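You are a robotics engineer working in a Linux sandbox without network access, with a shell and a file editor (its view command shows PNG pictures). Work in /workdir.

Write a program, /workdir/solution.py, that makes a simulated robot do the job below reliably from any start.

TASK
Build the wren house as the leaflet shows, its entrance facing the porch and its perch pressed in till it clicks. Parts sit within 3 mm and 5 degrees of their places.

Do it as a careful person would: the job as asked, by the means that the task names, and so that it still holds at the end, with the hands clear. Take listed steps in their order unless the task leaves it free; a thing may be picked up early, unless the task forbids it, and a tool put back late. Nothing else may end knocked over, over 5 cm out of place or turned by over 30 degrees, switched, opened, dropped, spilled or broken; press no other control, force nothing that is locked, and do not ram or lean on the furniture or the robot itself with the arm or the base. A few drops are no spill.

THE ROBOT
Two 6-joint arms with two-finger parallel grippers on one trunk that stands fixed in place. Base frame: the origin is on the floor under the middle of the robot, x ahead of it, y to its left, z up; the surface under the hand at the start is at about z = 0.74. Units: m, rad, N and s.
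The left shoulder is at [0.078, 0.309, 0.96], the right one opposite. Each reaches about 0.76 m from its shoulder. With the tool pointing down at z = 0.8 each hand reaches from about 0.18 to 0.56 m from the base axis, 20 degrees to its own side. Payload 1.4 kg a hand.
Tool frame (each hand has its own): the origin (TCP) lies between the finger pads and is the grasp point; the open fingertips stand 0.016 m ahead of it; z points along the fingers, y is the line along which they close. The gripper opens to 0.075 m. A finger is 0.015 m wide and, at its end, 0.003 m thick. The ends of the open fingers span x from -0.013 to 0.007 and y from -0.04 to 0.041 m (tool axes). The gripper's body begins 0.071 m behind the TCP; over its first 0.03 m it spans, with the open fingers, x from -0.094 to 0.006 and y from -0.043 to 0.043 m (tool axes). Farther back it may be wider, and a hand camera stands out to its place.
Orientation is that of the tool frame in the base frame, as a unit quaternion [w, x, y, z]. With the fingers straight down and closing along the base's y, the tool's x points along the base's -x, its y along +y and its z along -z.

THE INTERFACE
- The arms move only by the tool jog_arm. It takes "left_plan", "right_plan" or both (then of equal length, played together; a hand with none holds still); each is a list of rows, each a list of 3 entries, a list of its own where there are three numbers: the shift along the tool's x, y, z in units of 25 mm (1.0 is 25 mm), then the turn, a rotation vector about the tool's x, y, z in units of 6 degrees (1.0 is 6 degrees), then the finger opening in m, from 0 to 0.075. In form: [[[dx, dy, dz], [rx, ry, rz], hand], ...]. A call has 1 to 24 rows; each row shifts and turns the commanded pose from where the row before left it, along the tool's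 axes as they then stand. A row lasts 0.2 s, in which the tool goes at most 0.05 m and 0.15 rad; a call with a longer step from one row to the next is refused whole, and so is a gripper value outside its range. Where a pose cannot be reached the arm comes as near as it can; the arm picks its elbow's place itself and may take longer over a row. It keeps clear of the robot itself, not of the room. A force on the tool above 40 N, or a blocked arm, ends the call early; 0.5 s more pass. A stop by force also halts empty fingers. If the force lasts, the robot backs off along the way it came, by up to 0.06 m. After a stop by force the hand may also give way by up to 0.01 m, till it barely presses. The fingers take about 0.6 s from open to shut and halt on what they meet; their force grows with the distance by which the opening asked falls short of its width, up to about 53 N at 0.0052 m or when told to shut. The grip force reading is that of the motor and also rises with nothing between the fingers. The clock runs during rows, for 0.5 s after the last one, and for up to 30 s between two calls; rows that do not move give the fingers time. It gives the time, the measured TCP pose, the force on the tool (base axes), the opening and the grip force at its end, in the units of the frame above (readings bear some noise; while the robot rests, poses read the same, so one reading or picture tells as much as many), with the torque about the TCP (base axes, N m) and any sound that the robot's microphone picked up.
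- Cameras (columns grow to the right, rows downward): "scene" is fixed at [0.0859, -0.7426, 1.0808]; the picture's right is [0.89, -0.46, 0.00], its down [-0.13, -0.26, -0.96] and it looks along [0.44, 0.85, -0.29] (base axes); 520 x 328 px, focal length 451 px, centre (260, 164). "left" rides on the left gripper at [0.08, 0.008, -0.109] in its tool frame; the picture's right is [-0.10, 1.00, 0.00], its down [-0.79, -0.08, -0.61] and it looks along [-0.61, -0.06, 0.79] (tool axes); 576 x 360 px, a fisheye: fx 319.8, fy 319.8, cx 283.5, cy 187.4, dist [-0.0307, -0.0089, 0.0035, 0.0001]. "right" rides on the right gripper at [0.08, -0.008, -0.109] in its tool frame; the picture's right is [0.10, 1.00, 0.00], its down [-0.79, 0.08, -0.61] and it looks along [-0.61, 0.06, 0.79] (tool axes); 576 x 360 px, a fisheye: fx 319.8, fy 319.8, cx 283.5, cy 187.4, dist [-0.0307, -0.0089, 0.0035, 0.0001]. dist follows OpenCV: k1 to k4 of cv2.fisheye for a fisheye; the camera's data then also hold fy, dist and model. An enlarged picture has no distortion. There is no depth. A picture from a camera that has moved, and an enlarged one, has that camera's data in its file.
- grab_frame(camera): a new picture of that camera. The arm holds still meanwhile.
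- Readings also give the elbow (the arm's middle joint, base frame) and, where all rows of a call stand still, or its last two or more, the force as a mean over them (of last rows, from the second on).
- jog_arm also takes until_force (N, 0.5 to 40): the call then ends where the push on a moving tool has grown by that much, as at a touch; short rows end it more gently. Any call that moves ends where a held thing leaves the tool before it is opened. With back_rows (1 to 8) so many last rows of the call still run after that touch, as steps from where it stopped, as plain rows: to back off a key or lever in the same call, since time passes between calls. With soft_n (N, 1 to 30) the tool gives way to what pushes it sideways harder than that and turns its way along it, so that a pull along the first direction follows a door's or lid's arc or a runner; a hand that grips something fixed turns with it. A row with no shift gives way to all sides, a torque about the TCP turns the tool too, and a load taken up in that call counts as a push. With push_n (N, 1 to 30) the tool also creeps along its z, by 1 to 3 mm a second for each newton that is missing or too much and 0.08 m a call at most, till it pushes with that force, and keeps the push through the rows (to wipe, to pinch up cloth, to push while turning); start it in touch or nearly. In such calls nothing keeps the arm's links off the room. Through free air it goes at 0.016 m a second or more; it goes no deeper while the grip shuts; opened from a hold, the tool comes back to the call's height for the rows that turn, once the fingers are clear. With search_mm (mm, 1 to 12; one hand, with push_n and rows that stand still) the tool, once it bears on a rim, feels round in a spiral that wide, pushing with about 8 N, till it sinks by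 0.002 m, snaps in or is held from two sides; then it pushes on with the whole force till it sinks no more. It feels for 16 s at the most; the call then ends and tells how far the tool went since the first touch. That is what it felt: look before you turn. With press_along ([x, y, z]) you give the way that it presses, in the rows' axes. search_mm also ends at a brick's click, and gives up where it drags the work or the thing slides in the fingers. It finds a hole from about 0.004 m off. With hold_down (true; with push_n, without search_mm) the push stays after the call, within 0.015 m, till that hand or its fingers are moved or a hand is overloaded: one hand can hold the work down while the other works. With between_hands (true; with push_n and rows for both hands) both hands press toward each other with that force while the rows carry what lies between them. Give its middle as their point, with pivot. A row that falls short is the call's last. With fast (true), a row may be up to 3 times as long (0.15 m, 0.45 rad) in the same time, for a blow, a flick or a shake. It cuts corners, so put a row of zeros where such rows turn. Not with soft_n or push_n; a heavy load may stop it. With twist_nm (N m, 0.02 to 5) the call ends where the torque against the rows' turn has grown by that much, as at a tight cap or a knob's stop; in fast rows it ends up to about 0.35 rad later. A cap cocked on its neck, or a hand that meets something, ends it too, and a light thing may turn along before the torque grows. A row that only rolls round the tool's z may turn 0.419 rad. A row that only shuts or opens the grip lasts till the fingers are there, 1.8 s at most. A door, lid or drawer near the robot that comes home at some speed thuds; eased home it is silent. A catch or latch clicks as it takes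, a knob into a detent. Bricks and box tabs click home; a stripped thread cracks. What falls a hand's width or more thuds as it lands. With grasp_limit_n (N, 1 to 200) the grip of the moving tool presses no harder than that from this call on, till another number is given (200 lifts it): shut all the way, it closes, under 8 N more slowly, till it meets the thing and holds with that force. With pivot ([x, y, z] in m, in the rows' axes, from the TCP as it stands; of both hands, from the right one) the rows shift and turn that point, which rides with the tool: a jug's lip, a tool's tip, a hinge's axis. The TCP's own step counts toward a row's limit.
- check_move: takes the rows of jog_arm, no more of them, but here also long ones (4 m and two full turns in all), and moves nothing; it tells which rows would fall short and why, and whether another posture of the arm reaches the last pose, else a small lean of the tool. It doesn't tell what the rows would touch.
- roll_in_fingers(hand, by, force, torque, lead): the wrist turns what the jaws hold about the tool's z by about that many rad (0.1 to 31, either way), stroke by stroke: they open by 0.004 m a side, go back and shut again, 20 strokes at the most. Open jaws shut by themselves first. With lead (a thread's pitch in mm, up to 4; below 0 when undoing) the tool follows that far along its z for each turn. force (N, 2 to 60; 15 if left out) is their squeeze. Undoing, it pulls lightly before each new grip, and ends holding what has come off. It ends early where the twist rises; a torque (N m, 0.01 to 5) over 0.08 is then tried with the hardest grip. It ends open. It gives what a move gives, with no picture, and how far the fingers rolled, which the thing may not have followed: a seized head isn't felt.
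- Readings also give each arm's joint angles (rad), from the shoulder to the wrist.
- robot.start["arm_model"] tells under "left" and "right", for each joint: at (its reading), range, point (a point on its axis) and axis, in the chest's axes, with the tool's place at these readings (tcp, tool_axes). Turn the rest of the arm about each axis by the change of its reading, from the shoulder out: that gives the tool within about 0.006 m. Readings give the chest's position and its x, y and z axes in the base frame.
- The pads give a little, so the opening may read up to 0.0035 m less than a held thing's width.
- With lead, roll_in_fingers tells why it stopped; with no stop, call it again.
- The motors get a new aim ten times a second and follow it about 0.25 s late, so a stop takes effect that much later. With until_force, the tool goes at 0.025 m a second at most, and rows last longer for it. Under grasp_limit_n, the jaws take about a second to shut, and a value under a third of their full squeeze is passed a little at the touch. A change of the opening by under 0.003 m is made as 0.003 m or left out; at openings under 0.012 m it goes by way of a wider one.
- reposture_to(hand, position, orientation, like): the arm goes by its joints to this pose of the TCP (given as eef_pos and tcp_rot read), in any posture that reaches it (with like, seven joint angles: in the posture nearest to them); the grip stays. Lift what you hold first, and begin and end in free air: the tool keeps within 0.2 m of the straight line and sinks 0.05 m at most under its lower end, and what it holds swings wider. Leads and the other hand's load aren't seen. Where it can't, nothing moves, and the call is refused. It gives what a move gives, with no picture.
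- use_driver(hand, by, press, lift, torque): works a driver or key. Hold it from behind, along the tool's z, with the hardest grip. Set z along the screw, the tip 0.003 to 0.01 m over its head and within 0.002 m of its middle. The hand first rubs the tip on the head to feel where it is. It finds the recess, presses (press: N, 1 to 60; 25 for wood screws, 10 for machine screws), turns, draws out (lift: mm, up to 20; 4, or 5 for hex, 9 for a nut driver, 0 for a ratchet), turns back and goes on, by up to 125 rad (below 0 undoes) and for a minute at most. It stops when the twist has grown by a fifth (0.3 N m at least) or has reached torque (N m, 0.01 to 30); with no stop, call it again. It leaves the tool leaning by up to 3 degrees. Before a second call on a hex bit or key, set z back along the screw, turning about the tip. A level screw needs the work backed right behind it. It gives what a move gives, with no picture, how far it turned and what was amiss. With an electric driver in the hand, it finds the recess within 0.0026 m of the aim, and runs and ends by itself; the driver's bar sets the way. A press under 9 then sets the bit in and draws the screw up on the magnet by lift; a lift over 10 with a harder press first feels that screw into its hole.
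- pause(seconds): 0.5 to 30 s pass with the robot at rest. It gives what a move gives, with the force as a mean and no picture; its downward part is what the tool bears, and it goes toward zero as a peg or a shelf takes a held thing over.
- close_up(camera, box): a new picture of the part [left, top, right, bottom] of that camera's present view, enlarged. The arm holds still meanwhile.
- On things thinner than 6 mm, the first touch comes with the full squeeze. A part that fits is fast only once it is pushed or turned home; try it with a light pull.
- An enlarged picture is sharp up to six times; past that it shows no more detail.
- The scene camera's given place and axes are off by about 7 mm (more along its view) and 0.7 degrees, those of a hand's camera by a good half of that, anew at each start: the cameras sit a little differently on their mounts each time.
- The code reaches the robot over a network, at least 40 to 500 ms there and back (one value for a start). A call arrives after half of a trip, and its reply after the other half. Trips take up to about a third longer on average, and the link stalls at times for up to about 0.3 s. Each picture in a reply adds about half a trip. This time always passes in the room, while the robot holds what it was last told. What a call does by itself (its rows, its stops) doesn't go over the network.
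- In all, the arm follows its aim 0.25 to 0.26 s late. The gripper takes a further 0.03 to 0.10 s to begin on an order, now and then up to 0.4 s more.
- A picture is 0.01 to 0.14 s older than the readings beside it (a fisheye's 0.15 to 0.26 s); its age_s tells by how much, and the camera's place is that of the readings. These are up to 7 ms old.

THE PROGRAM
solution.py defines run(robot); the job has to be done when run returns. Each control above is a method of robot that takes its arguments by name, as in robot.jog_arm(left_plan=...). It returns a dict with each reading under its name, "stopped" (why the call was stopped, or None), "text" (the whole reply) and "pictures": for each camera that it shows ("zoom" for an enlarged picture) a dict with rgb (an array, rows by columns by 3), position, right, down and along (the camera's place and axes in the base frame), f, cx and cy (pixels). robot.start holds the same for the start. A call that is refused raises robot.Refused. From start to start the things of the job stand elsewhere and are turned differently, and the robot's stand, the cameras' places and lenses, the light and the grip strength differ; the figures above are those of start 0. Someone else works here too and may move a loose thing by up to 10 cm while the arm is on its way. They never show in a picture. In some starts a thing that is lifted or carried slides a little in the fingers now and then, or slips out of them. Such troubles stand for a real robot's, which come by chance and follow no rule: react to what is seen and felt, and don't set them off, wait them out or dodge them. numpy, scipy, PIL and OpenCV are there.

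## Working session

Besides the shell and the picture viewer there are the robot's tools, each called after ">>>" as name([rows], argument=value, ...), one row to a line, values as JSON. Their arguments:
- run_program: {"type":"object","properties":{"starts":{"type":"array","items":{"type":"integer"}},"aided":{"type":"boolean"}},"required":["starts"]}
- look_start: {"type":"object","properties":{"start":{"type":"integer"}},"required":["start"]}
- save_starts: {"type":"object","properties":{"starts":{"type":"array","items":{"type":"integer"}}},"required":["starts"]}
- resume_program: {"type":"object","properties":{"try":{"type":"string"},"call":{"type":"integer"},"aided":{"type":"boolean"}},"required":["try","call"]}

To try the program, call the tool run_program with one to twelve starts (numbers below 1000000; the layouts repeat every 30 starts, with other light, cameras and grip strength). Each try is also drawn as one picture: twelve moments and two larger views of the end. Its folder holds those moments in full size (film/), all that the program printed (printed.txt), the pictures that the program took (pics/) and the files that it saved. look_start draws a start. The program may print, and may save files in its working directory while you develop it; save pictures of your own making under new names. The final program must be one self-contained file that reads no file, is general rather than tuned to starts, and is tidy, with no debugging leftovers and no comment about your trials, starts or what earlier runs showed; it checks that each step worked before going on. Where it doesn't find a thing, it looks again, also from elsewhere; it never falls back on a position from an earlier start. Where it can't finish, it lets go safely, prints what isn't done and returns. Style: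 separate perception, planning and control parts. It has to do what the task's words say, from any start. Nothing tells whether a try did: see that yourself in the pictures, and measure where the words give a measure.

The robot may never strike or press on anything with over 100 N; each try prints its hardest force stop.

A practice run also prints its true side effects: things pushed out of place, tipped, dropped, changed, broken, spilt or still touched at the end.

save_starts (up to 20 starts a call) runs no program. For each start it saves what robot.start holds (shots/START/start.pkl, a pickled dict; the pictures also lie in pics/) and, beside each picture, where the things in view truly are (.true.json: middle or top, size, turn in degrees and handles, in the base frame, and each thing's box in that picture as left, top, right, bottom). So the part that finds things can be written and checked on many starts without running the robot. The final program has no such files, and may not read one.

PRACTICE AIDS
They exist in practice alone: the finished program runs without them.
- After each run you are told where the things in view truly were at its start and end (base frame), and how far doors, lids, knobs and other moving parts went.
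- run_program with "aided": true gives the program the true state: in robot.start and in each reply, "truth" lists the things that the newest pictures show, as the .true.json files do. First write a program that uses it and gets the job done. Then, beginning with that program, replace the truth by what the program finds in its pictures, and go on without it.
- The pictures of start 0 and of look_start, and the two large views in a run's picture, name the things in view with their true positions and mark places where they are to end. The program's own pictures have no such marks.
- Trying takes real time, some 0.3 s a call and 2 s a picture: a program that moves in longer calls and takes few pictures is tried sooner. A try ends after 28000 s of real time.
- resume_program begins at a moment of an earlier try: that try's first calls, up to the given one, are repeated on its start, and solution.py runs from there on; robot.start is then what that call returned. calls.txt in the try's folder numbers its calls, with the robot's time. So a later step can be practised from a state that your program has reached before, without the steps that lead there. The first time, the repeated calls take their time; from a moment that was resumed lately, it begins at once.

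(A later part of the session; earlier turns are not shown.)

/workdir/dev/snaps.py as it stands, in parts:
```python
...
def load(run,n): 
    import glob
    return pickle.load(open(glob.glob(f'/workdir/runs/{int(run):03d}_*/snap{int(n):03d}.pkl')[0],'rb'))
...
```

```bash
cd /workdir; cat src/d_scene.py src/e_reach.py
```

```text
from c_vision import *

# ======================================================================================================================
# Perception: where the things and the hands truly are
# ======================================================================================================================


class Thing:
    """A thing of the job. local is its pose in the frame of what it is on: None, another thing, or a hand's name."""

    def __init__(self, shape, on=None, local=None):
        self.shape, self.on, self.local, self.rows = shape, on, local, None

    @property
    def held(self):
        return self.on in HANDS


class Scene:
    """One Kalman filter for the errors of both arms' readings and for the poses of the things.

    An arm's error has five parts: joint offsets, sag under the arm's weight, a small wander that is forgotten as
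    the arm moves on, a shift of its base, and a twist of its tool.
    """

    OFFSET, SAG, WANDER, BASE, TOOL = slice(0, 6), slice(6, 12), slice(12, 18), slice(18, 21), slice(21, 27)
    USUAL_SAG = np.radians([0, 0.1, 0.15, 1.0, 1.0, 0])
    ARM_DOUBT = np.r_[np.radians([1.5, 1.5, 1.5, 2.5, 2.5, 2.5]), np.radians([0, 0.15, 0.2, 0.6, 0.6, 0]),
                      np.radians([0.06, 0.06, 0.08, 0.15, 0.15, 0.15]), np.array([2, 2, 4]) * MM,
                      np.array([1.5, 1.5, 1.5]) * MM, np.radians([0.4, 0.4, 0.4])]
    SIGHT_DOUBT = doubt(0.15, 0.08)
    SURPRISE = 40.0

    def __init__(self, arms, mounts):
        self.arms, self.mounts = arms, dict(mounts)
        self.house, self.rack, self.tray, self.leaflet = (Thing(shape) for shape in (FLOOR, RACK, TRAY, LEAFLET))
        self.parts = [Thing(shape, self.rack, slot) for shape, slot in RACK_SLOTS]
        self.parts += [Thing(shape) for shape in (PANEL, PANEL, BEAM, PERCH)]
        self.things = [self.house, self.rack, self.tray, self.leaflet, Thing(BLOCK, self.tray, BLOCK_SPOT)] + self.parts
        size = len(self.ARM_DOUBT)
        self.arm_rows = {hand: np.arange(size) + k * size for k, hand in enumerate(HANDS)}
        for k, thing in enumerate(self.things):
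            thing.rows = np.arange(6) + 2 * size + 6 * k
        self.covariance = np.diag(np.r_[self.ARM_DOUBT, self.ARM_DOUBT, np.ones(6 * len(self.things))] ** 2)
        self.errors = {hand: np.zeros(size) for hand in HANDS}
        for errors in self.errors.values():
            errors[self.SAG] = self.USUAL_SAG
        self.q = {}

    # ---- the arms

    def bias(self, hand, q):
        e = self.errors[hand]
        return e[self.OFFSET] + e[self.WANDER] + e[self.SAG] * self.arms[hand].sag(q)

    def tool(self, hand, q=None):
        """The true pose of a tool when its joints read q."""
        q, e = self.q[hand] if q is None else q, self.errors[hand]
        return pose(None, e[self.BASE]) @ self.arms[hand].forward(q + self.bias(hand, q)) @ twist(e[self.TOOL])

    def angles(self, hand, tools):
        """The readings at which a tool truly has these poses, and how many degrees they leave to the joints' ends."""
        e, arm = self.errors[hand], self.arms[hand]
        true, bend = arm.inverse(pose(None, -e[self.BASE]) @ tools @ inv(twist(e[self.TOOL])))
        q = true - self.bias(hand, true - self.bias(hand, true))
        return q, np.degrees(np.minimum(np.minimum(arm.margin(q), arm.margin(true) + 0.03), bend))

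    def arm_moved(self, hand, q):
        if hand in self.q:
            kept = np.exp(-np.linalg.norm(q - self.q[hand]) / 0.4)
            rows = self.arm_rows[hand][self.WANDER]
            self.errors[hand][self.WANDER] *= kept
            self.covariance[rows] *= kept
            self.covariance[:, rows] *= kept
            self.covariance[rows, rows] += (1 - kept ** 2) * self.ARM_DOUBT[self.WANDER] ** 2
        self.q[hand] = q

    def _tool_slopes(self, hand):
        """How the twist of a tool changes with each of its arm's errors."""
        q, arm = self.q[hand], self.arms[hand]
        true = q + self.bias(hand, q)
        T = arm.forward(true)
        joints = np.array([twist_of(D) for D in inv(T) @ arm.forward(true + 1e-6 * np.eye(6))]).T / 1e-6
        return np.c_[joints, joints * arm.sag(q), joints, np.r_[T[:3, :3].T, np.zeros((3, 3))], np.eye(6)]

    def place_views(self, views):
        for view in views:
            view.tool = self.tool(view.hand, view.q)
            view.camera = view.tool @ self.mounts[view.hand]

    def find_fingers(self, view):
        """Measures how a camera sits on its hand from a picture of the open fingers; tells whether that worked."""
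        group, given = [(view.fingers, SAME)], inv(self.mounts[view.hand])
        view.camera, view.tool = SAME, None
        fit = Fit([view], group, align_by_colour(view, group, given, 5.5), doubt(8, 0.4), reach=24, prior=given)
        if fit.share > 0.75:
            self.mounts[view.hand] = inv(fit.pose)
        return fit.share > 0.75

    # ---- the things

    def where(self, thing):
        if thing.on is None or thing.local is None:
            return thing.local
        frame = self.tool(thing.on) if thing.held else self.where(thing.on)
        return None if frame is None else frame @ thing.local

    def root(self, thing):
        return thing.on if isinstance(thing.on, Thing) else thing

    def group(self, thing):
        return [(thing.shape, SAME)] + [(other.shape, other.local) for other in self.things if other.on is thing]

    def bodies(self, *but):
        """(shape, pose) of all things whose place is known, but for these and what is on them."""
        found = [(thing.shape, self.where(thing)) for thing in self.things if thing not in but and thing.on not in but]
        return [(shape, T) for shape, T in found if T is not None]

    def put(self, thing, on, T, covariance):
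        """Gives a thing a new pose T in the base frame and forgets how it was tied to other estimates."""
        thing.on, thing.local = on, SAME
        thing.local = inv(self.where(thing)) @ T
        self.covariance[thing.rows] = 0
        self.covariance[:, thing.rows] = 0
        self.covariance[np.ix_(thing.rows, thing.rows)] = covariance

    def loosen(self, thing, covariance):
        self.covariance[np.ix_(thing.rows, thing.rows)] += covariance

    def lose(self, thing):
        thing.on, thing.local = None, None

    def _sight_slopes(self, hand, thing):
        """How a thing's twist, as a hand's camera sees it, changes with each number in the filter."""
        H = np.zeros((6, len(self.covariance)))
        H[:, thing.rows] = np.eye(6)
        T = self.where(thing)
        for arm, sign in ((hand, -1), (thing.on, 1)):
            if arm in HANDS:
                H[:, self.arm_rows[arm]] += sign * carry_over(inv(self.tool(arm)) @ T) @ self._tool_slopes(arm)
        return H

    def sight_doubt(self, hand, thing):
        H = self._sight_slopes(hand, thing)
        return H @ self.covariance @ H.T + self.SIGHT_DOUBT

    def _weigh(self, hand, thing, fit):
        """The twist from a thing's expected pose to its likeliest one after a fit, and how surprising that is."""
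        stiffness = np.linalg.inv(self.sight_doubt(hand, thing))
        seen = twist_of(inv(self.where(thing)) @ fit.pose)
        x = np.linalg.solve(stiffness + fit.information, fit.information @ seen + fit.pull)
        return x, x @ stiffness @ x + (x - seen) @ fit.information @ (x - seen) - 2 * fit.pull @ (x - seen)

    def _update(self, hand, thing, fit):
        H, stiffness = self._sight_slopes(hand, thing), np.linalg.inv(self.sight_doubt(hand, thing))
        gain = self.covariance @ H.T @ stiffness
        change = gain @ self._weigh(hand, thing, fit)[0]
        self.covariance -= gain @ (np.linalg.inv(stiffness) - np.linalg.inv(stiffness + fit.information)) @ gain.T
        self.covariance = (self.covariance + self.covariance.T) / 2
        for arm in HANDS:
            self.errors[arm] += change[self.arm_rows[arm]]
        for other in self.things:
            if other.local is not None and self.root(other) is other:
                other.local = other.local @ twist(change[other.rows])

    def _accept(self, hand, thing, fit):
        """Takes a fit into the filter: as the thing where it was, else as lying elsewhere, else as at any angle."""
        if thing.local is not None and self._weigh(hand, thing, fit)[1] < self.SURPRISE:
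            return self._update(hand, thing, fit)
        options = []
        for T in [] if thing.held else resting_poses(thing.shape, fit.pose):
            self.put(thing, None, T, level_doubt(T, (30, 30, 0.3), (0.15, 0.15, 15)))
            options.append((self._weigh(hand, thing, fit)[1], T))
        surprise, T = min(options, key=lambda option: option[0], default=(np.inf, None))
        if surprise < self.SURPRISE:
            self.put(thing, None, T, level_doubt(T, (30, 30, 0.3), (0.15, 0.15, 15)))
        else:
            self.put(thing, thing.on, fit.pose, doubt(10, 6))
        self._update(hand, thing, fit)

    def _fit(self, views, thing, guess, covariance):
        lever = thing.shape.radius * np.sqrt(np.trace(covariance[3:, 3:]))
        pixels = np.sqrt(np.trace(covariance[:3, :3]) + lever ** 2) * views[0].f[0] / np.linalg.norm(
            apply(guess, thing.shape.middle) - views[0].camera[:3, 3])
        return Fit(views, self.group(thing), guess, covariance, self.bodies(thing), reach=np.clip(2 * pixels, 7, 24))

    def _begin(self, views):
        self.arm_moved(views[0].hand, views[0].q)
        self.place_views(views)

    def sight(self, views, thing, least=0.6, twins=False):
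        """Measures a thing near where it is expected, in views from one camera pose. Gives the fit, or None."""
        thing = self.root(thing)
        if thing.local is None:
            return None
        self._begin(views)
        expected = self.where(thing)
        slack = doubt(1.5, 1) if thing.held else level_doubt(expected, (2, 2, 0.3), (0.2, 0.2, 1.5))
        covariance = self.sight_doubt(views[0].hand, thing) + slack
        guesses = [expected] + (twin_poses(thing.shape, expected) if twins else [])
        fit = max((self._fit(views, thing, guess, covariance) for guess in guesses), key=lambda f: f.merit)
        if fit.share < least or fit.count < 25:
            return None
        self._accept(views[0].hand, thing, fit)
        return fit

    def search(self, views, thing, rests):
        """Looks for a thing all over views from one camera pose, lying in one of these ways. Gives the fit, or None."""
        self._begin(views)
        group = self.group(thing)
        anchor, S = group[-1] if thing is self.rack else group[0]
        known = [body for body in self.bodies(thing) if body[0].main_colour == anchor.main_colour or body[0] is LEAFLET]
        known = [body for body in known if body[0] is not RACK]
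        step, guesses = anchor.radius / 10, []
        for rest in rests:
            rest = shift(z=BENCH if thing in (self.house, self.rack) else TRAY_TOP - 3) @ rest
            middle = apply(rest @ S, anchor.middle)
            spots = coloured_spots(views[0], anchor.main_colour, middle[2], step, known)
            if len(spots) > 12:
                rest = pose(None, -middle * [1, 1, 0]) @ rest
                headings = np.arange(0, 180 if thing.shape in (FLOOR, PANEL, BEAM) else 360, 12)
                guesses += guess_poses(views[:1], group, rest, spots, headings, step, 6 if anchor is PERCH else 3)
        if thing.shape is PERCH and self.tray.local is not None:
            guesses.append(self.tray.local @ BLOCK_SPOT @ RESTS[PERCH][1])
        fits = [self._fit(views, thing, T, level_doubt(T, (1.5 * step / MM, 1.5 * step / MM, 6), (2, 2, 8))) for T in guesses]
        fit = max(fits, key=lambda f: f.merit, default=None)
        if fit is None or fit.share < 0.4:
            return None
        fit = max([fit] + [self._fit(views, thing, T, level_doubt(T, 6, (2, 2, 4))) for T in twin_poses(thing.shape, fit.pose)],
                  key=lambda f: f.merit)
        contour = sum((~Outline(view, group, fit.pose, whole=True).crease).sum() for view in views)
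        if fit.share < 0.65 or fit.count < 0.45 * contour:
            return None
        self._accept(views[0].hand, thing, fit)
        return fit

    def search_wide(self, views, thing, xs, ys, headings):
        """Looks for the tray or the leaflet in views from several poses, none of which may show all of it."""
        self.place_views(views)
        spots = np.array([(x, y) for x in xs for y in ys])
        guesses = guess_poses(views, self.group(thing), shift(z=BENCH) @ RESTS[thing.shape][0], spots, headings, xs[1] - xs[0], 3)
        fits = [Fit(views, self.group(thing), G, level_doubt(G, (15, 15, 1), (0.3, 0.3, 5)), self.bodies(thing), reach=24)
                for T in guesses for G in [T] + twin_poses(thing.shape, T)]
        fit = max(fits, key=lambda f: f.count, default=None)
        if fit is None or fit.share < 0.3 or fit.count < 30:
            return None
        self.put(thing, None, fit.pose, level_doubt(fit.pose, (3, 3, 0.5), (0.2, 0.2, 1)))
        return fit


def level_doubt(T, mm, degrees):
    """doubt, with the figures given along the base's axes, for a thing at T."""
    turned = np.kron(np.eye(2), T[:3, :3].T)
    return turned @ doubt(mm, degrees) @ turned.T


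def twin_poses(shape, T):
    """The poses in which a shape looks much, but not quite, as at T."""
    middle = pose(None, shape.middle)
    turns = {FLOOR: (90, 180, 270), PANEL: (180,), PERCH: (180,), TRAY: (180,)}.get(shape, ())
    return [T @ middle @ turn("z", a) @ inv(middle) for a in turns]


def resting_poses(shape, T):
    """The poses near T in which a shape would lie squarely on the bench, the tray or the house's floor."""
    poses = []
    for rest in RESTS[shape]:
        up = T[:3, :3] @ rest[2, :3]
        if up[2] > np.cos(np.radians(10)):
            level = rot(np.cross(up, [0, 0, 1])) @ T[:3, :3]
            poses += [pose(level, np.r_[T[:2, 3], rest[2, 3] + height * MM])
                      for height in ((BENCH,) if shape in (FLOOR, RACK, TRAY) else (BENCH, TRAY_TOP, BENCH + 18))]
    return poses
from b_parts import *

# ======================================================================================================================
# Planning: what an arm can reach and what it would touch
# ======================================================================================================================


class Kinematics:
    """One arm (a yaw, three pitches, a swing and a roll) in closed form, for arrays of poses or of angles."""

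    JOINTS = [0, 1, 3, 4, 5, 6]
    SQUARE = np.array([0, 0, np.pi / 2, np.pi / 2, np.pi / 2, 0])

    def __init__(self, start, hand):
        model = start["arm_model"][hand]
        at, points, axes = (np.array(model[key])[self.JOINTS] for key in ("at", "point", "axis"))
        self.lo, self.hi = np.array(model["range"])[self.JOINTS].T
        T = pose(None, start["chest position"])
        for i, change in enumerate(self.SQUARE - at):
            R = rot(unit(axes[i]) * change)
            T, points[i], axes[i] = T @ pose(R, points[i] - R @ points[i]), apply(T, points[i]), T[:3, :3] @ axes[i]
        self.sign = np.sign([axes[0, 2], 1, 1, 1, -axes[4, 0], -axes[5, 2]])
        self.base = np.array([points[0, 0], points[0, 1], points[1, 2]])
        self.offset = points[1, 0] - points[0, 0]
        self.upper = points[2, 2] - points[1, 2]
        self.fore = (points[3] - points[2]) * [1, 0, 1]
        self.drop = points[3, 2] - points[4, 2]
        self.tcp = DOWN[:3, :3] @ (apply(T, model["tcp"]) - [points[5, 0], points[5, 1], points[4, 2]]) * [1, 0, 1]

    def links(self, q):
        """The tool's pose; the places of the shoulder, the elbow and the two wrist joints; the links' axes."""
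        a = (np.asarray(q) - self.SQUARE) * self.sign
        yaw = spin(2, a[..., 0])
        axes = [yaw @ spin(1, a[..., 1:k].sum(-1)) for k in (2, 3, 4)]
        points = [self.base + self.offset * yaw[..., 0]]
        for R, link in zip(axes, ([0, 0, self.upper], self.fore, [0, 0, -self.drop])):
            points.append(points[-1] + R @ np.asarray(link, float))
        T = np.zeros(a.shape[:-1] + (4, 4))
        T[..., :3, :3] = axes[2] @ spin(0, -a[..., 4]) @ spin(2, -a[..., 5]) @ DOWN[:3, :3]
        T[..., :3, 3], T[..., 3, 3] = points[-1] + T[..., :3, :3] @ self.tcp, 1
        return T, points, axes

    def forward(self, q):
        return self.links(q)[0]

    def inverse(self, T):
        """The joint angles, and how far the elbow is from straight: below 0 where the pose is out of reach."""
        wrist = T[..., :3, 3] - T[..., :3, :3] @ self.tcp - self.base
        yaw = np.arctan2(wrist[..., 1], wrist[..., 0])
        R = spin(2, -yaw) @ T[..., :3, :3] @ DOWN[:3, :3]
        pitch = np.arctan2(R[..., 0, 2], R[..., 2, 2])
        swing = np.arcsin(np.clip(R[..., 1, 2], -1, 1))
        roll = -np.arctan2(R[..., 1, 0], R[..., 1, 1])
        r = np.hypot(wrist[..., 0], wrist[..., 1]) - self.offset + self.drop * np.sin(pitch)
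        z = wrist[..., 2] + self.drop * np.cos(pitch)
        fore = np.linalg.norm(self.fore)
        bend = (r * r + z * z - self.upper ** 2 - fore ** 2) / (2 * self.upper * fore)
        elbow = np.arccos(np.clip(bend, -1, 1))
        shoulder = np.arctan2(r, z) - np.arctan2(fore * np.sin(elbow), self.upper + fore * np.cos(elbow))
        elbow = elbow - np.arctan2(self.fore[0], self.fore[2])
        q = np.stack([yaw, shoulder, elbow, pitch - shoulder - elbow, swing, roll], -1) * self.sign + self.SQUARE
        return q, 2 * (1 - bend)

    def margin(self, q):
        return np.minimum(q - self.lo, self.hi - q).min(-1)

    def sag(self, q):
        """The torques (N m) of the arm's own weight on its joints, roughly."""
        T, points, axes = self.links(q)
        weights = [(9.8, 1, (points[0] + points[1]) / 2), (10.8, 2, (points[1] + 2 * points[2]) / 3),
                   (3.9, 3, points[3]), (6.9, 4, T[..., :3, 3] + T[..., :3, :3] @ [-0.04, 0, -0.1])]
        hinges = [axes[0][..., 1]] * 3 + [-axes[2][..., 0]]
        torques = np.zeros(np.shape(q))
        for joint, (hinge, point) in enumerate(zip(hinges, points), 1):
            for weight, last, centre in weights:
                if joint <= last:
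                    lever = centre - point
                    torques[..., joint] += weight * (lever[..., 0] * hinge[..., 1] - lever[..., 1] * hinge[..., 0])
        return torques * self.sign

    def spheres(self, q):
        """Centres and radii of spheres round the links from the shoulder to the wrist."""
        _, (shoulder, elbow, knuckle, wrist), (_, fore, drop) = self.links(q)
        centres = [shoulder + (elbow - shoulder) * s for s in (0, 0.25, 0.5, 0.75, 1)]
        centres += [knuckle - fore[..., 0] * s for s in (0.24, 0.18, 0.12, 0.06, 0)]
        centres += [wrist + drop[..., 0] * s for s in (0, 0.065)]
        return np.stack(centres, -2), np.array([50] * 6 + [42] * 4 + [40, 48]) * MM


def hand_spheres():
    """Spheres round the hand: centres with the fingers shut, radii with room to spare, and their finger's side."""
    rows = []
    for side in (-1, 1):
        for z in (16, 12, 6, -2, -12, -24, -36, -48, -61):
            back, thick = (np.interp(-z, -FINGER[:, 0], FINGER[:, k]) for k in (1, 2))
            spare = np.interp(-z, (-6, 60), (1.2, 4))
            for x in np.linspace(back, 6, 2 + int((6 - back) / (10 + 3 * spare))):
                rows += [(x, side * (spare - 1.2), z, spare, side), (x, side * thick, z, spare, side)]
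    rows += [(x, y, -83, 17, 0) for x in (-86, -58, -30, -2) for y in (-38, 0, 38)]
    rows += [(-44, 0, -125, 38, 0), (0, 0, -112, 12, 0), (25, 0, -112, 12, 0), (50, 0, -112, 13, 0), (82, 0, -112, 25, 0)]
    rows = np.array(rows, float)
    return rows[:, :3] * MM, rows[:, 3] * MM, rows[:, 4]


HAND_CENTRES, HAND_RADII, HAND_SIDES = hand_spheres()


def hand_centres(tools, gaps):
    opened = np.multiply.outer(np.broadcast_to(gaps, len(tools)) / 2, np.outer(HAND_SIDES, (0, 1, 0)))
    return apply(tools, HAND_CENTRES + opened)


def clearance(centres, radii, bodies, cap=0.02):
    """For each row of spheres, its least distance to the bodies, a list of (shape, pose), up to cap."""
    radii = np.broadcast_to(radii, centres.shape[1])
    least = np.full(len(centres), cap)
    lo, hi = (centres - radii[:, None]).min(1) - cap, (centres + radii[:, None]).max(1) + cap
    for shape, T in bodies:
        corners = apply(T, np.vstack(shape.corners))
        near = np.flatnonzero(((lo < corners.max(0)) & (hi > corners.min(0))).all(1))
        local = apply(inv(T), centres[near])
        outside = np.linalg.norm(local - np.clip(local, shape.lo, shape.hi), axis=2)
        row, column = np.nonzero(outside < radii + cap)
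        if len(row):
            inside = np.min([(local[row, column] @ p[:, :3].T + p[:, 3]).max(1) for p in shape.solids], axis=0)
            distance = np.where(outside[row, column] > 0, np.maximum(inside, outside[row, column]), inside)
            np.minimum.at(least, near[row], distance - radii[column])
    return least


class Grips:
    """The ways to take a part: the tool's poses in its frame, the widths held, the openings before, and costs."""

    def __init__(self, shape, rows):
        tools, widths, openings, costs = (np.array(column) for column in zip(*rows))
        if len(LIKE_TURNS[shape]) == 1:
            tools = np.concatenate([tools, [self.flipped(T) for T in tools]])
            widths, openings, costs = (np.tile(a, 2) for a in (widths, openings, costs))
        self.tools, self.widths, self.openings, self.costs = tools, widths * MM, openings * MM, costs
        if shape is not FLOOR:
            keep = clearance(hand_centres(tools, self.widths + 3 * MM), HAND_RADII, [(shape, SAME)]) > 0
            self.tools, self.widths, self.openings, self.costs = (
                a[keep] for a in (self.tools, self.widths, self.openings, self.costs))

    @staticmethod
    def flipped(T):
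        """The same grip with the camera on the other side."""
        touch = apply(T, (0, 0, 0.011)) * [1, 1, 0]
        return pose(None, touch) @ turn("z", 180) @ pose(None, -touch) @ T


def pinch(x, y, tip, heading, tilt):
    """The tool from above, its pads at x, y and its lowest point at the height tip; tilt raises the camera's side."""
    T = turn("z", heading) @ DOWN @ turn("y", tilt)
    ends = apply(T, np.array([(6, 0, 16), (-5, 0, 16), (-8.5, 0, 12)]) * MM)
    return pose(T[:3, :3], np.array([x, y, tip]) * MM - np.r_[apply(T, (0, 0, 0.011))[:2], ends[:, 2].min()])


def grip_table():
    def lean(tilt):
        return 0.3 * (tilt / 40) ** 2

    def board(spots):
        return [(pinch(x, 0, tip, 0, t), 10, 34, lean(t) + abs(x) / 60) for x, tip in spots for t in range(-60, 46, 15)]

    gable = board([(0, 99), (-24, 93), (24, 93), (-42, 72), (42, 72)])
    gable += [(pinch(0, 0, RIDGE + 1.6, 90, t), 6, 26, 1.2 + lean(t)) for t in (-35, -25, -15)]
    tilts = (-45, -35, -25, -12, 0, 12, 24, 34)
    panel = [(pinch(x, 0, 9.6, 0, t), 14, 34, lean(t) + abs(x) / 80) for x in (-22, -4, 8) for t in tilts]
    panel += [(pinch(-9, 0, 9.6, 90, t), 60, 75, 0.5 + lean(t)) for t in tilts[:-1]]
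    beam = [(pinch(0, y, 9, 90, t), 46, 64, lean(t) + abs(y) / 80) for y in (-25, 0, 25) for t in tilts]
    perch = [(pinch(-17, 0, -4.4, 180, t), 12, 26, lean(t - 35)) for t in (26, 32, 37, 45, 52)]
    perch += [(pinch(-17, 0, -4.4, heading, t), 12, 26, 0.3 + lean(t)) for heading in (0, 180) for t in (-40, -25, -10, 5)]
    floor = [(pinch(x, y, -12, heading, t), width, width + 7.5, lean(2 * t) + extra)
             for x, y, heading, width, extra in ((-65.25, 0, 90, 19.5, 0), (65.25, 0, 90, 19.5, 0),
                                                 (0, 62.75, 0, 14.5, 0), (0, -77.75, 0, 44.5, 0.1))
             for t in (-35, -20, 0)]
    table = {PLAIN: gable, ENTRANCE: gable, WALL: board([(0, 66), (-24, 66), (24, 66)]), PANEL: panel, BEAM: beam,
             PERCH: perch, FLOOR: floor}
    return {shape: Grips(shape, rows) for shape, rows in table.items()}


GRIPS = grip_table()
```

```bash
cd /workdir; cat dev/t_survey.py dev/dbg.py dev/study.py dev/explore.py solution.py dev/snaps.py
```

```text
from dbg import *
from d_scene import *; from e_reach import Kinematics
import study
def read_pose(r,h): q=r[h+'_tcp_rot']; return pose(Rotation.from_quat(q[1:]+q[:1]).as_matrix(),r[h+'_eef_pos'])
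ims=[]
for s in [int(a) for a in sys.argv[1:]]:
    t0=time.time(); d=f'/workdir/runs/012_start{s}'; st=pickle.load(open(d+'/start.pkl','rb'))
    rs=[pickle.load(open(f,'rb')) for f in sorted(glob.glob(d+'/snap*.pkl'))]
    arms={h:Kinematics(st,h) for h in HANDS}; X0={h:inv(read_pose(st,h))@camera_of(st['pictures'][h]) for h in HANDS}
    sc=Scene(arms,X0); cast={h:colour_cast([r['pic'] for r in rs if r['cam']==h][:2]+[st['pictures'][h]]) for h in HANDS}
    V=[View(r['pic'],cast[r['cam']],r['cam'],arms[r['cam']].inverse(camera_of(r['pic'])@inv(X0[r['cam']]))[0],r['reading'][r['cam']+'_finger_gap']) for r in rs]
    for v in V: sc.arm_moved(v.hand,v.q)
    ff=[sc.find_fingers(v) for v,r in zip(V,rs) if r['tag']=='finger']
    V=[v for v,r in zip(V,rs) if r['tag']=='fish']; fits=[]; log=''
    for v in V:
        log+=' |'
        for th in [sc.house,sc.rack]+sc.parts[4:7]:
            if th is sc.rack and v.hand=='right': continue
            if th in sc.parts and v.hand=='left' and th.local is None: continue
            f=sc.sight([v],th); c='s'
            if f is None and (th.local is None or th is sc.house): f=sc.search([v],th,RESTS[th.shape][:1]); c='S'
            fits.append(f)
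            if f: log+=' %s%s%.2f'%(c,th.shape.name[:2].upper() if th.shape is not PANEL else 'P',f.share)
    t1=time.time()
    f=sc.search_wide(V[:3],sc.tray,np.arange(0.27,0.58,0.014),np.arange(-0.4,0.0,0.014),np.arange(0,180,6)); fits.append(f); log+=' T%s'%(f and (round(f.share,2),f.count),)
    t2=time.time()
    f=sc.search_wide(V,sc.leaflet,np.arange(0.48,0.85,0.02),np.arange(-0.3,0.4,0.02),np.arange(-120,-59,6)); fits.append(f); log+=' L%s'%(f and (round(f.share,2),f.count),)
    t3=time.time()
    for v in V[:3]:
        f=sc.search([v],sc.parts[7],RESTS[PERCH][:1]); fits.append(f); log+=' p%s'%(f and (round(f.share,2),f.count),)
        if f: break
    print(s,ff,log,'t %.1f %.1f %.1f %.1f'%(t1-t0,t2-t1,t3-t2,time.time()-t3))
    B=study.truth_bodies(study.L[s%30]); out=''
    for th in [sc.house,sc.rack,sc.tray]+sc.parts[4:]:
        if th.local is None: out+=f' {th.shape.name}:NONE'; continue
        e=min((mmdeg(twist_of(T@S@inv(sc.where(th)))*[0,0,0,1,1,1]+np.r_[(T@S)[:3,3]-sc.where(th)[:3,3],0,0,0]) for sh,T in B if sh is th.shape for S in (HALF_TURN if sh is BEAM else [SAME])),key=np.linalg.norm)
        out+=' %s:%s'%(th.shape.name[:2],np.round(e[[0,1,2,5]]).astype(int).tolist())
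    print('    ',out)
    sc.place_views(V); ims+=[draw(v,fits) for v in V]
snaps.mont(ims[:18],'/tmp/m.png',3,1)
import sys; sys.path.insert(0,'/workdir/src'); sys.path.insert(0,'/workdir/dev')
import cv2,numpy as np,pickle,glob,time,snaps
from a_geometry import *
np.set_printoptions(precision=2,suppress=True,linewidth=200)
def draw(view,fits,scale=1.0):
    im=cv2.resize(np.clip(view.rgb,0,255).astype(np.uint8),None,fx=scale,fy=scale,interpolation=cv2.INTER_CUBIC)
    for f in fits:
        if f is None: continue
        for o in f.outlines:
            if o.view is not view: continue
            miss,w,_=o.match(f.pose,0)
            px=view.project(apply(o.to_camera@f.pose,o.points))
            for p,m,ww,c in zip(px,miss,w,o.crease):
                ok=abs(m)<1.3 and ww>0.03
                if c and not ok: continue
                cv2.circle(im,tuple(np.round(((p+0.5)*scale-0.5)*16).astype(int)),12,(0,255,0) if ok else (255,0,255),-1,cv2.LINE_AA,4)
    return im
def mmdeg(x): return np.r_[x[:3]*1e3,np.degrees(x[3:])]
import sys; sys.path.insert(0,'/workdir/src')
import pickle,time
from e_reach import *
np.set_printoptions(precision=2,suppress=True,linewidth=200)
L=pickle.load(open('/workdir/dev/layouts.pkl','rb'))
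st=pickle.load(open('/workdir/shots/0/start.pkl','rb')); K={h:Kinematics(st,h) for h in HANDS}
def truth_bodies(things):
    out=[]
    for t in things:
        c=np.array(t['centre'])*1e3; n=t['name']; W=lambda z,a=0: shift(c[0],c[1],z)@turn('z',t['yaw']+a)
        if n=='wren house floor': out.append((FLOOR,W(758)@shift(0,15,0)))
        if n=='plain gable': out.append((PLAIN,W(765)))
        if n=='entrance gable': out.append((ENTRANCE,W(765)))
        if n=='wren house wall': out.append((WALL,W(765)))
        if n=='roof panel': out.append((PANEL,W(749,180)))
        if n=='ridge beam': out.append((BEAM,W(749)))
        if n=='perch': out.append((PERCH,W(763)@turn('y',90) if c[2]>770 else W(755,90)@shift(13.5)))
        if n=='slotted wall board': out.append((RACK,W(765))); rack=c
        if n=='roof parts board': out+= [(TRAY,W(749)),(BLOCK,W(749)@shift(90,-100))]
    out.append((LEAFLET,shift(rack[0]+215,rack[1]-280,740)@turn('z',-90)))
    return out
def strain(h,T):
    q,b=K[h].inverse(T); m=np.degrees(np.minimum(K[h].margin(q),b))
    return np.where(m>3,4/np.maximum(m,3),np.inf)
def up(mm): return shift(0,0,mm)
def built(n,skip=None):
    out=[(FLOOR,SAME)]
    for s in dict.fromkeys(LEAFLET_ORDER[:n]): out+=[(s,P) for P in PLACES[s]]
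    return out
PT={}
for n,s in ((0,PLAIN),(1,WALL),(3,ENTRANCE),(4,PANEL),(6,BEAM),(7,PERCH)):
    g=GRIPS[s]
    for k,P in enumerate(PLACES[s]):
        T=(P@LIKE_TURNS[s][:,None]@g.tools[None]).reshape(-1,4,4); gi=np.tile(np.arange(len(g.tools)),len(LIKE_TURNS[s]))
        B=built(n)+[(s,Q) for j,Q in enumerate(PLACES[s]) if j!=k]
        C=hand_centres(T,np.minimum(0.075,g.widths[gi]+0.012)); ok=(clearance(C,HAND_RADII,B)>0)&((C[...,2]-HAND_RADII).min(1)>-0.018)
        back=pose(None,-P[:3,:3]@np.array(WAYS[s][0])*(WAYS[s][1]+22)*MM)
        PT[s,k]=(T[ok],back@T[ok],gi[ok])
        if __name__=='__main__': print(s.name,len(g.tools),ok.sum(),len(T))
def pick_costs(s,P,h,bodies):
    g=GRIPS[s]; T=(P@LIKE_TURNS[s][:,None]@g.tools[None]).reshape(-1,4,4); gi=np.tile(np.arange(len(g.tools)),len(LIKE_TURNS[s]))
    c=np.maximum(strain(h,T),strain(h,up(22)@T)); i=np.flatnonzero(np.isfinite(c))
    if len(i):
        C=hand_centres(T[i],g.openings[gi[i]]); S,r=K[h].spheres(K[h].inverse(T[i])[0])
        bad=(clearance(C,HAND_RADII,bodies+[(STAND,SAME)])<0)|((C[...,2]-HAND_RADII).min(1)<0.74)|(clearance(S[:,2:],r[2:],bodies+[(STAND,SAME)])<0)
        c[i[bad]]=np.inf
    return c.reshape(-1,len(g.tools)).min(0)
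if __name__=='__main__':
  for lay in [int(a) for a in sys.argv[1:]] or range(30):
    t0=time.time(); B=truth_bodies(L[lay]); rack=[T for s,T in B if s is RACK][0]; tray=[T for s,T in B if s is TRAY][0]
    x0=min(rack[0,3],tray[0,3])*1e3-150
    sites=np.array([shift(x,y,758)@turn('z',a) for x in np.arange(x0+50,x0+200,25) for y in np.arange(tray[1,3]*1e3+200,rack[1,3]*1e3-170,20) for a in range(0,360,15)])
    sites=sites[clearance(apply(sites,FLOOR.skin),0.012,[b for b in B if b[0] is not FLOOR])>0]
    cols={};info={}
    for s in (PLAIN,WALL,ENTRANCE,PANEL,BEAM,PERCH):
        mine=[T for x,T in B if x is s]; gone=LEAFLET_ORDER[:LEAFLET_ORDER.index(s)]+[FLOOR]
        for k in range(len(PLACES[s])):
            T,Tb,gi=PT[s,k]
            for h in HANDS:
                W=sites[:,None]@T[None]; pc=np.maximum(strain(h,W),strain(h,sites[:,None]@Tb[None]))+GRIPS[s].costs[gi]
                cam=apply(W.reshape(-1,4,4),np.array([(0.082,0,-0.112),(-0.044,0,-0.166),(-0.09,0,-0.08)]))
                pc[(clearance(cam,np.array([.025,.045,.04]),[(STAND,SAME)])<0).reshape(pc.shape)]=np.inf
                for j,P in enumerate(mine):
                    pk=pick_costs(s,P,h,[b for b in B if b[0] not in gone and b[1] is not P])
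                    info[s,j,h]=pk.min()
                    if s in (PANEL,BEAM,PERCH): pk=np.minimum(pk,3.0)
                    cols[s,k,j,h]=(pc+pk[gi]).min(1)
    def best(s,k,j): return np.minimum(cols[s,k,j,'left'],cols[s,k,j,'right'])
    tot={s:best(s,0,0) if len(PLACES[s])==1 else np.minimum(best(s,0,0)+best(s,1,1),best(s,0,1)+best(s,1,0)) for s in (PLAIN,WALL,ENTRANCE,PANEL,BEAM,PERCH)}
    S=sum(tot.values()); i=np.argmin(S); H=sites[i]
    print(lay,len(sites),'ok',np.isfinite(S).sum(),'site',(H[:2,3]*1e3).round(),round(np.degrees(np.arctan2(H[1,0],H[0,0]))),'cost %.1f'%S[i],' '.join('%s %.1f/%.1f'%(s.name[:4],tot[s][i],tot[s].min()) for s in tot),'perch by',min(HANDS,key=lambda h:cols[PERCH,0,0,h][i]),'pickR',np.array([info[s,j,'right'] for s,j in ((PANEL,0),(PANEL,1),(BEAM,0),(PERCH,0))]),'%.0fs'%(time.time()-t0),flush=True)
import numpy as np, pickle, time
from kin import *
class Ex:
    def __init__(s, robot):
        s.robot=robot; s.r=robot.start; s.n=0; s.log=[]
        st=pickle.load(open('/workdir/shots/0/start.pkl','rb')) if 'arm_model' not in robot.start else robot.start
        s.kin={h:Kin(st,h) for h in ('left','right')}
        s.gap={h:min(0.075,s.r[h+'_finger_gap']) for h in ('left','right')}
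    def T(s,h): return quat_pose(s.r[h+'_eef_pos'],s.r[h+'_tcp_rot'])
    def q(s,h): return np.array(s.r[h+'_joint angles'])[Kin.JOINTS]
    def rows(s,h,T0,T1,step=0.04):
        D=inv(T0)@T1; w=rotvec(D[:3,:3])
        n=int(max(1,np.ceil(np.linalg.norm(D[:3,3])/step),np.ceil(np.linalg.norm(w)/0.14)))
        out=[];P=np.eye(4)
        for i in range(1,n+1):
            Q=pose(rot(w*i/n),D[:3,3]*i/n); d=inv(P)@Q; P=Q
            out.append([(d[:3,3]/0.025).tolist(),(rotvec(d[:3,:3])/np.radians(6)).tolist(),s.gap[h]])
        return out
    def jog(s,h,rows,**kw):
        for i in range(0,len(rows),24):
            s.r=s.robot.jog_arm(**{h+'_plan':rows[i:i+24]},**kw)
            if s.r['stopped']: print('STOP',s.r['stopped']); break
        return s.r
    def go(s,h,T,step=0.04,**kw):
        s.jog(h,s.rows(h,s.T(h),T,step),**kw)
        D=inv(s.T(h))@T
        print('go',h,'err mm',np.round(D[:3,3]*1000,1),'deg',np.round(np.degrees(rotvec(D[:3,:3])),1),'q',s.q(h),'F',s.r[h+'_force'], s.r.get('sound',''))
    def grip(s,h,g,**kw):
        s.gap[h]=g; s.jog(h,[[[0,0,0],[0,0,0],g]],**kw); print('grip',s.r[h+'_finger_gap'],s.r[h+'_gripper_force'])
    def snap(s,cam,box=None,tag=''):
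        r=s.robot.grab_frame(camera=cam) if box is None else s.robot.close_up(camera=cam,box=box)
        p=r['pictures'][cam if box is None else 'zoom']
        s.n+=1
        rec=dict(pic=p,cam=cam,box=box,tag=tag,reading={k:v for k,v in s.r.items() if k not in('pictures','text')},truth=r.get('truth'))
        pickle.dump(rec,open(f'snap{s.n:03d}.pkl','wb'))
        return p
def cam_in_tool(start,h):
    p=start['pictures'][h]
    C=pose(np.array([p['right'],p['down'],p['along']]).T,p['position'])
    return inv(quat_pose(start[h+'_eef_pos'],start[h+'_tcp_rot']))@C
def view_pose(X,target,az,el,dist):
    """tool pose such that camera looks at target from azimuth az (direction of view), el below horizontal"""
    a,e=np.radians(az),np.radians(el)
    al=np.array([np.cos(a)*np.cos(e),np.sin(a)*np.cos(e),-np.sin(e)])
    rt=np.array([-np.sin(a),np.cos(a),0]); dn=np.cross(al,rt)
    return pose(np.array([rt,dn,al]).T,np.array(target)-dist*al)@inv(X)
import sys; sys.path.insert(0,'/workdir/dev')
from explore import *
def run(robot):
    sys.stdout=open('log.txt','w')
    e=Ex(robot)
    pickle.dump({k:v for k,v in robot.start.items()},open('start.pkl','wb'))
    def D(x,y,z,yaw=0,pitch=0): return shift(x,y,z)@turn('z',yaw)@DOWN@turn('y',pitch)
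    for h,poses in (('right',[D(0.34,-0.03,0.97,42),D(0.43,-0.22,0.96,10),D(0.27,-0.24,0.97,0)]),('left',[D(0.36,0.13,0.98,-28),D(0.42,0.34,0.98,0,-5),D(0.27,0.34,0.99,0)])):
        for T in poses:
            e.go(h,T); e.jog(h,[[[0,0,0],[0,0,0],0.075]]); e.snap(h,None,'fish')
            if T is poses[0]: e.snap(h,[118,60,458,330],'finger')
    sys.stdout.flush()
import sys,pickle
from PIL import Image, ImageDraw
def mont(ims,out,cols,scale=1.0,labels=None):
    ims=[Image.fromarray(i) for i in ims]
    ims=[i.resize((int(i.width*scale),int(i.height*scale)),Image.LANCZOS) for i in ims]
    w=max(i.width for i in ims); h=max(i.height for i in ims)
    rows=(len(ims)+cols-1)//cols
    W=Image.new('RGB',(w*cols,h*rows)); d=ImageDraw.Draw(W)
    for k,i in enumerate(ims):
        W.paste(i,((k%cols)*w,(k//cols)*h))
        if labels: d.text(((k%cols)*w+3,(k//cols)*h+3),str(labels[k]),fill=(255,255,0))
    W.save(out)
def load(run,n): 
    import glob
    return pickle.load(open(glob.glob(f'/workdir/runs/{int(run):03d}_*/snap{int(n):03d}.pkl')[0],'rb'))
if __name__=='__main__':
    ns=sys.argv[5:]
    mont([load(sys.argv[4],n)['pic']['rgb'] for n in ns],sys.argv[1],int(sys.argv[2]),float(sys.argv[3]),ns)
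```

View /workdir/start0/pics/000_scene.png

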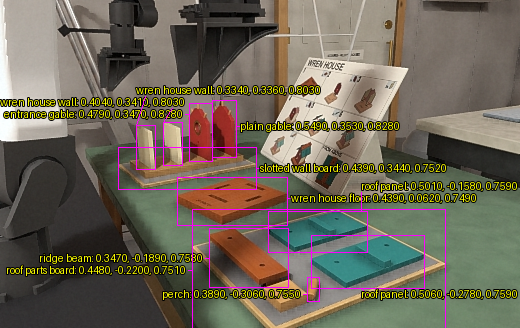

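```bash
cd /workdir/dev; python t_survey.py 30 32 39; python - <<'E'
import pickle,numpy as np
L=pickle.load(open('layouts.pkl','rb'))
print(L[0][0])
for i in range(30):
    d={}
    for t in L[i]: d.setdefault(t['name'],[]).append(t)
    f=lambda t:'(%d,%d,%d)'%(t['centre'][0]*1e3,t['centre'][1]*1e3,t['yaw'])
    print(i,'floor',f(d['wren house floor'][0]),'rack',f(d['slotted wall board'][0]),'tray',f(d['roof parts board'][0]),'pan',f(d['roof panel'][0]),f(d['roof panel'][1]),'beam',f(d['ridge beam'][0]),'perch',f(d['perch'][0]))
E
```

```text
30 [False, True]  | SFL1.00 SP0.90 SP0.86 | sFL0.99 sP0.93 sP0.99 | SFL0.99 sP0.93 sP0.91 SRI1.00 | sFL0.92 SRA0.99 sP0.89 sP0.87 sRI0.93 | sFL0.99 sRA0.94 sP0.97 | sFL1.00 sRA0.89 sP0.96 sP0.96 sRI0.86 TNone L(0.81, 404) p(0.83, 122) t 2.2 1.2 0.9 0.3
      fl:[9, -2, 0, -1] ra:[11, -4, 0, -1] tray:NONE ro:[6, -2, 0, 0] ro:[3, -1, 0, 0] ri:[7, 0, 0, 0] pe:[112, -644, 9, 15]
32 [True, True]  | SFL1.00 | sFL0.99 SP0.99 SP0.96 | sFL1.00 sP0.95 sP0.93 SRI1.00 | sFL0.93 sP0.95 sP0.94 sRI0.92 | sFL0.91 SRA0.92 | sFL1.00 sRA0.92 sP0.97 sP0.93 sRI0.74 T(0.46, 167) L(0.91, 652) p(0.86, 103) t 2.6 1.0 0.8 0.7
      fl:[2, -3, 0, 0] ra:[6, -3, 0, -1] tr:[-27, 23, 0, -90] ro:[-3, -2, 0, -1] ro:[-1, -2, 0, 0] ri:[-1, 0, 0, -1] pe:[59, -668, 8, -6]
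39 [True, True]  | SFL0.98 SP0.95 SP0.99 | sFL0.78 sP0.95 sP0.93 | sFL1.00 sP0.91 sP0.90 SRI1.00 | sFL0.97 SRA0.95 sP0.83 sP0.89 sRI0.96 | sFL0.98 sRA0.94 | sFL0.99 sRA0.89 sP0.92 TNone L(0.91, 614) p(0.66, 81) t 2.1 0.9 0.8 0.5
      fl:[1, -2, 0, 0] ra:[-1, -2, 0, 0] tray:NONE ro:[-1, 2, 8, 0] ro:[1, -1, 1, 0] ri:[1, -2, 0, 0] pe:[138, -578, 9, 160]
{'name': 'wren house floor', 'centre': [0.439, 0.062, 0.749], 'size': [0.15, 0.17, 0.018], 'yaw': -75.0, 'tilt': 0, 'foot_top_z': [0.74, 0.758], 'box': [377, 108, 477, 216]}
0 floor (439,62,-75) rack (439,344,-86) tray (448,-220,-87) pan (501,-158,-87) (506,-278,-87) beam (347,-189,3) perch (389,-306,-155)
1 floor (454,-18,101) rack (387,258,-100) tray (391,-283,-95) pan (451,-229,-95) (481,-355,-116) beam (295,-240,-5) perch (347,-282,144)
2 floor (368,57,31) rack (339,334,-82) tray (343,-222,-91) pan (374,-161,82) (409,-286,-106) beam (244,-185,-1) perch (237,-300,89)
3 floor (530,18,85) rack (492,290,-90) tray (494,-286,-91) pan (533,-181,-10) (515,-367,-63) beam (395,-249,-1) perch (462,-187,-44)
4 floor (370,94,137) rack (338,355,-97) tray (342,-170,-90) pan (397,-111,-90) (383,-263,-5) beam (242,-135,0) perch (267,-264,-23)
5 floor (295,151,150) rack (342,390,-90) tray (345,-170,-89) pan (343,-80,14) (427,-259,-54) beam (244,-138,1) perch (278,-278,85)
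6 floor (525,112,14) rack (492,346,-83) tray (467,-178,-93) pan (559,-82,77) (518,-242,-93) beam (390,-85,-141) perch (499,-172,100)
7 floor (385,90,21) rack (342,382,-103) tray (344,-188,-94) pan (393,-99,85) (417,-268,171) beam (247,-146,-4) perch (293,-81,125)
8 floor (439,61,-158) rack (442,290,-90) tray (436,-299,-96) pan (480,-215,17) (485,-365,-96) beam (341,-254,-6) perch (376,-351,5)
9 floor (285,-22,66) rack (337,236,-95) tray (336,-309,-93) pan (422,-237,90) (440,-387,-118) beam (238,-269,-3) perch (328,-413,-122)
10 floor (462,196,26) rack (492,440,-90) tray (485,-122,-92) pan (527,-19,-20) (568,-177,78) beam (408,-65,-3) perch (394,-225,89)
11 floor (451,11,-80) rack (440,324,-90) tray (433,-276,-89) pan (487,-216,-89) (511,-355,156) beam (334,-216,-156) perch (365,-377,104)
12 floor (389,-2,-41) rack (442,240,-90) tray (439,-312,-90) pan (524,-244,-101) (517,-400,112) beam (356,-212,141) perch (387,-335,173)
13 floor (306,92,50) rack (337,382,-93) tray (338,-206,-94) pan (393,-119,57) (419,-306,68) beam (234,-128,172) perch (267,-302,58)
14 floor (475,39,-149) rack (438,347,-90) tray (452,-230,-92) pan (483,-153,-86) (473,-307,79) beam (354,-191,-2) perch (423,-229,53)
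15 floor (469,113,74) rack (388,354,-92) tray (376,-249,-84) pan (419,-149,-8) (461,-316,89) beam (268,-150,-169) perch (287,-301,52)
16 floor (508,176,100) rack (442,390,-90) tray (442,-170,-90) pan (500,-114,88) (509,-275,104) beam (342,-135,0) perch (389,-131,-35)
17 floor (408,97,44) rack (338,345,-91) tray (338,-216,-91) pan (400,-117,-168) (303,-322,151) beam (232,-131,-3) perch (297,-138,1)
18 floor (479,-6,-68) rack (441,302,-88) tray (457,-280,-90) pan (524,-192,72) (545,-359,-139) beam (357,-245,0) perch (415,-362,99)
19 floor (402,89,37) rack (389,346,-96) tray (394,-228,-84) pan (406,-126,-123) (444,-316,-26) beam (291,-203,6) perch (298,-318,96)
20 floor (311,17,147) rack (339,281,-93) tray (346,-259,-91) pan (402,-201,-91) (366,-342,-27) beam (247,-223,-1) perch (304,-199,-47)
21 floor (403,93,-46) rack (442,340,-90) tray (434,-219,-93) pan (459,-125,-94) (454,-311,-79) beam (336,-178,-3) perch (412,-225,178)
22 floor (443,167,19) rack (489,415,-88) tray (498,-124,-88) pan (551,-63,-88) (592,-227,53) beam (423,-49,14) perch (450,-220,20)
23 floor (420,72,-14) rack (441,358,-93) tray (440,-222,-89) pan (470,-127,48) (523,-327,-12) beam (339,-189,1) perch (393,-249,-138)
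24 floor (474,39,77) rack (438,289,-93) tray (446,-278,-84) pan (477,-180,-2) (507,-333,-84) beam (342,-254,6) perch (397,-376,-107)
25 floor (290,136,89) rack (342,390,-90) tray (342,-170,-90) pan (397,-111,-90) (366,-231,-108) beam (242,-135,0) perch (270,-242,11)
26 floor (345,93,36) rack (340,400,-88) tray (334,-196,-93) pan (392,-140,-93) (386,-260,-93) beam (245,-131,-30) perch (377,-199,-72)
27 floor (456,-4,10) rack (441,293,-94) tray (449,-282,-87) pan (388,-186,100) (545,-359,123) beam (353,-316,-81) perch (385,-365,-123)
28 floor (477,165,17) rack (442,468,-89) tray (441,-111,-90) pan (453,-35,-177) (532,-206,-119) beam (341,-76,0) perch (405,-161,-111)
29 floor (391,12,43) rack (439,296,-87) tray (434,-291,-94) pan (460,-218,176) (485,-355,-94) beam (336,-249,-4) perch (355,-378,50)
```

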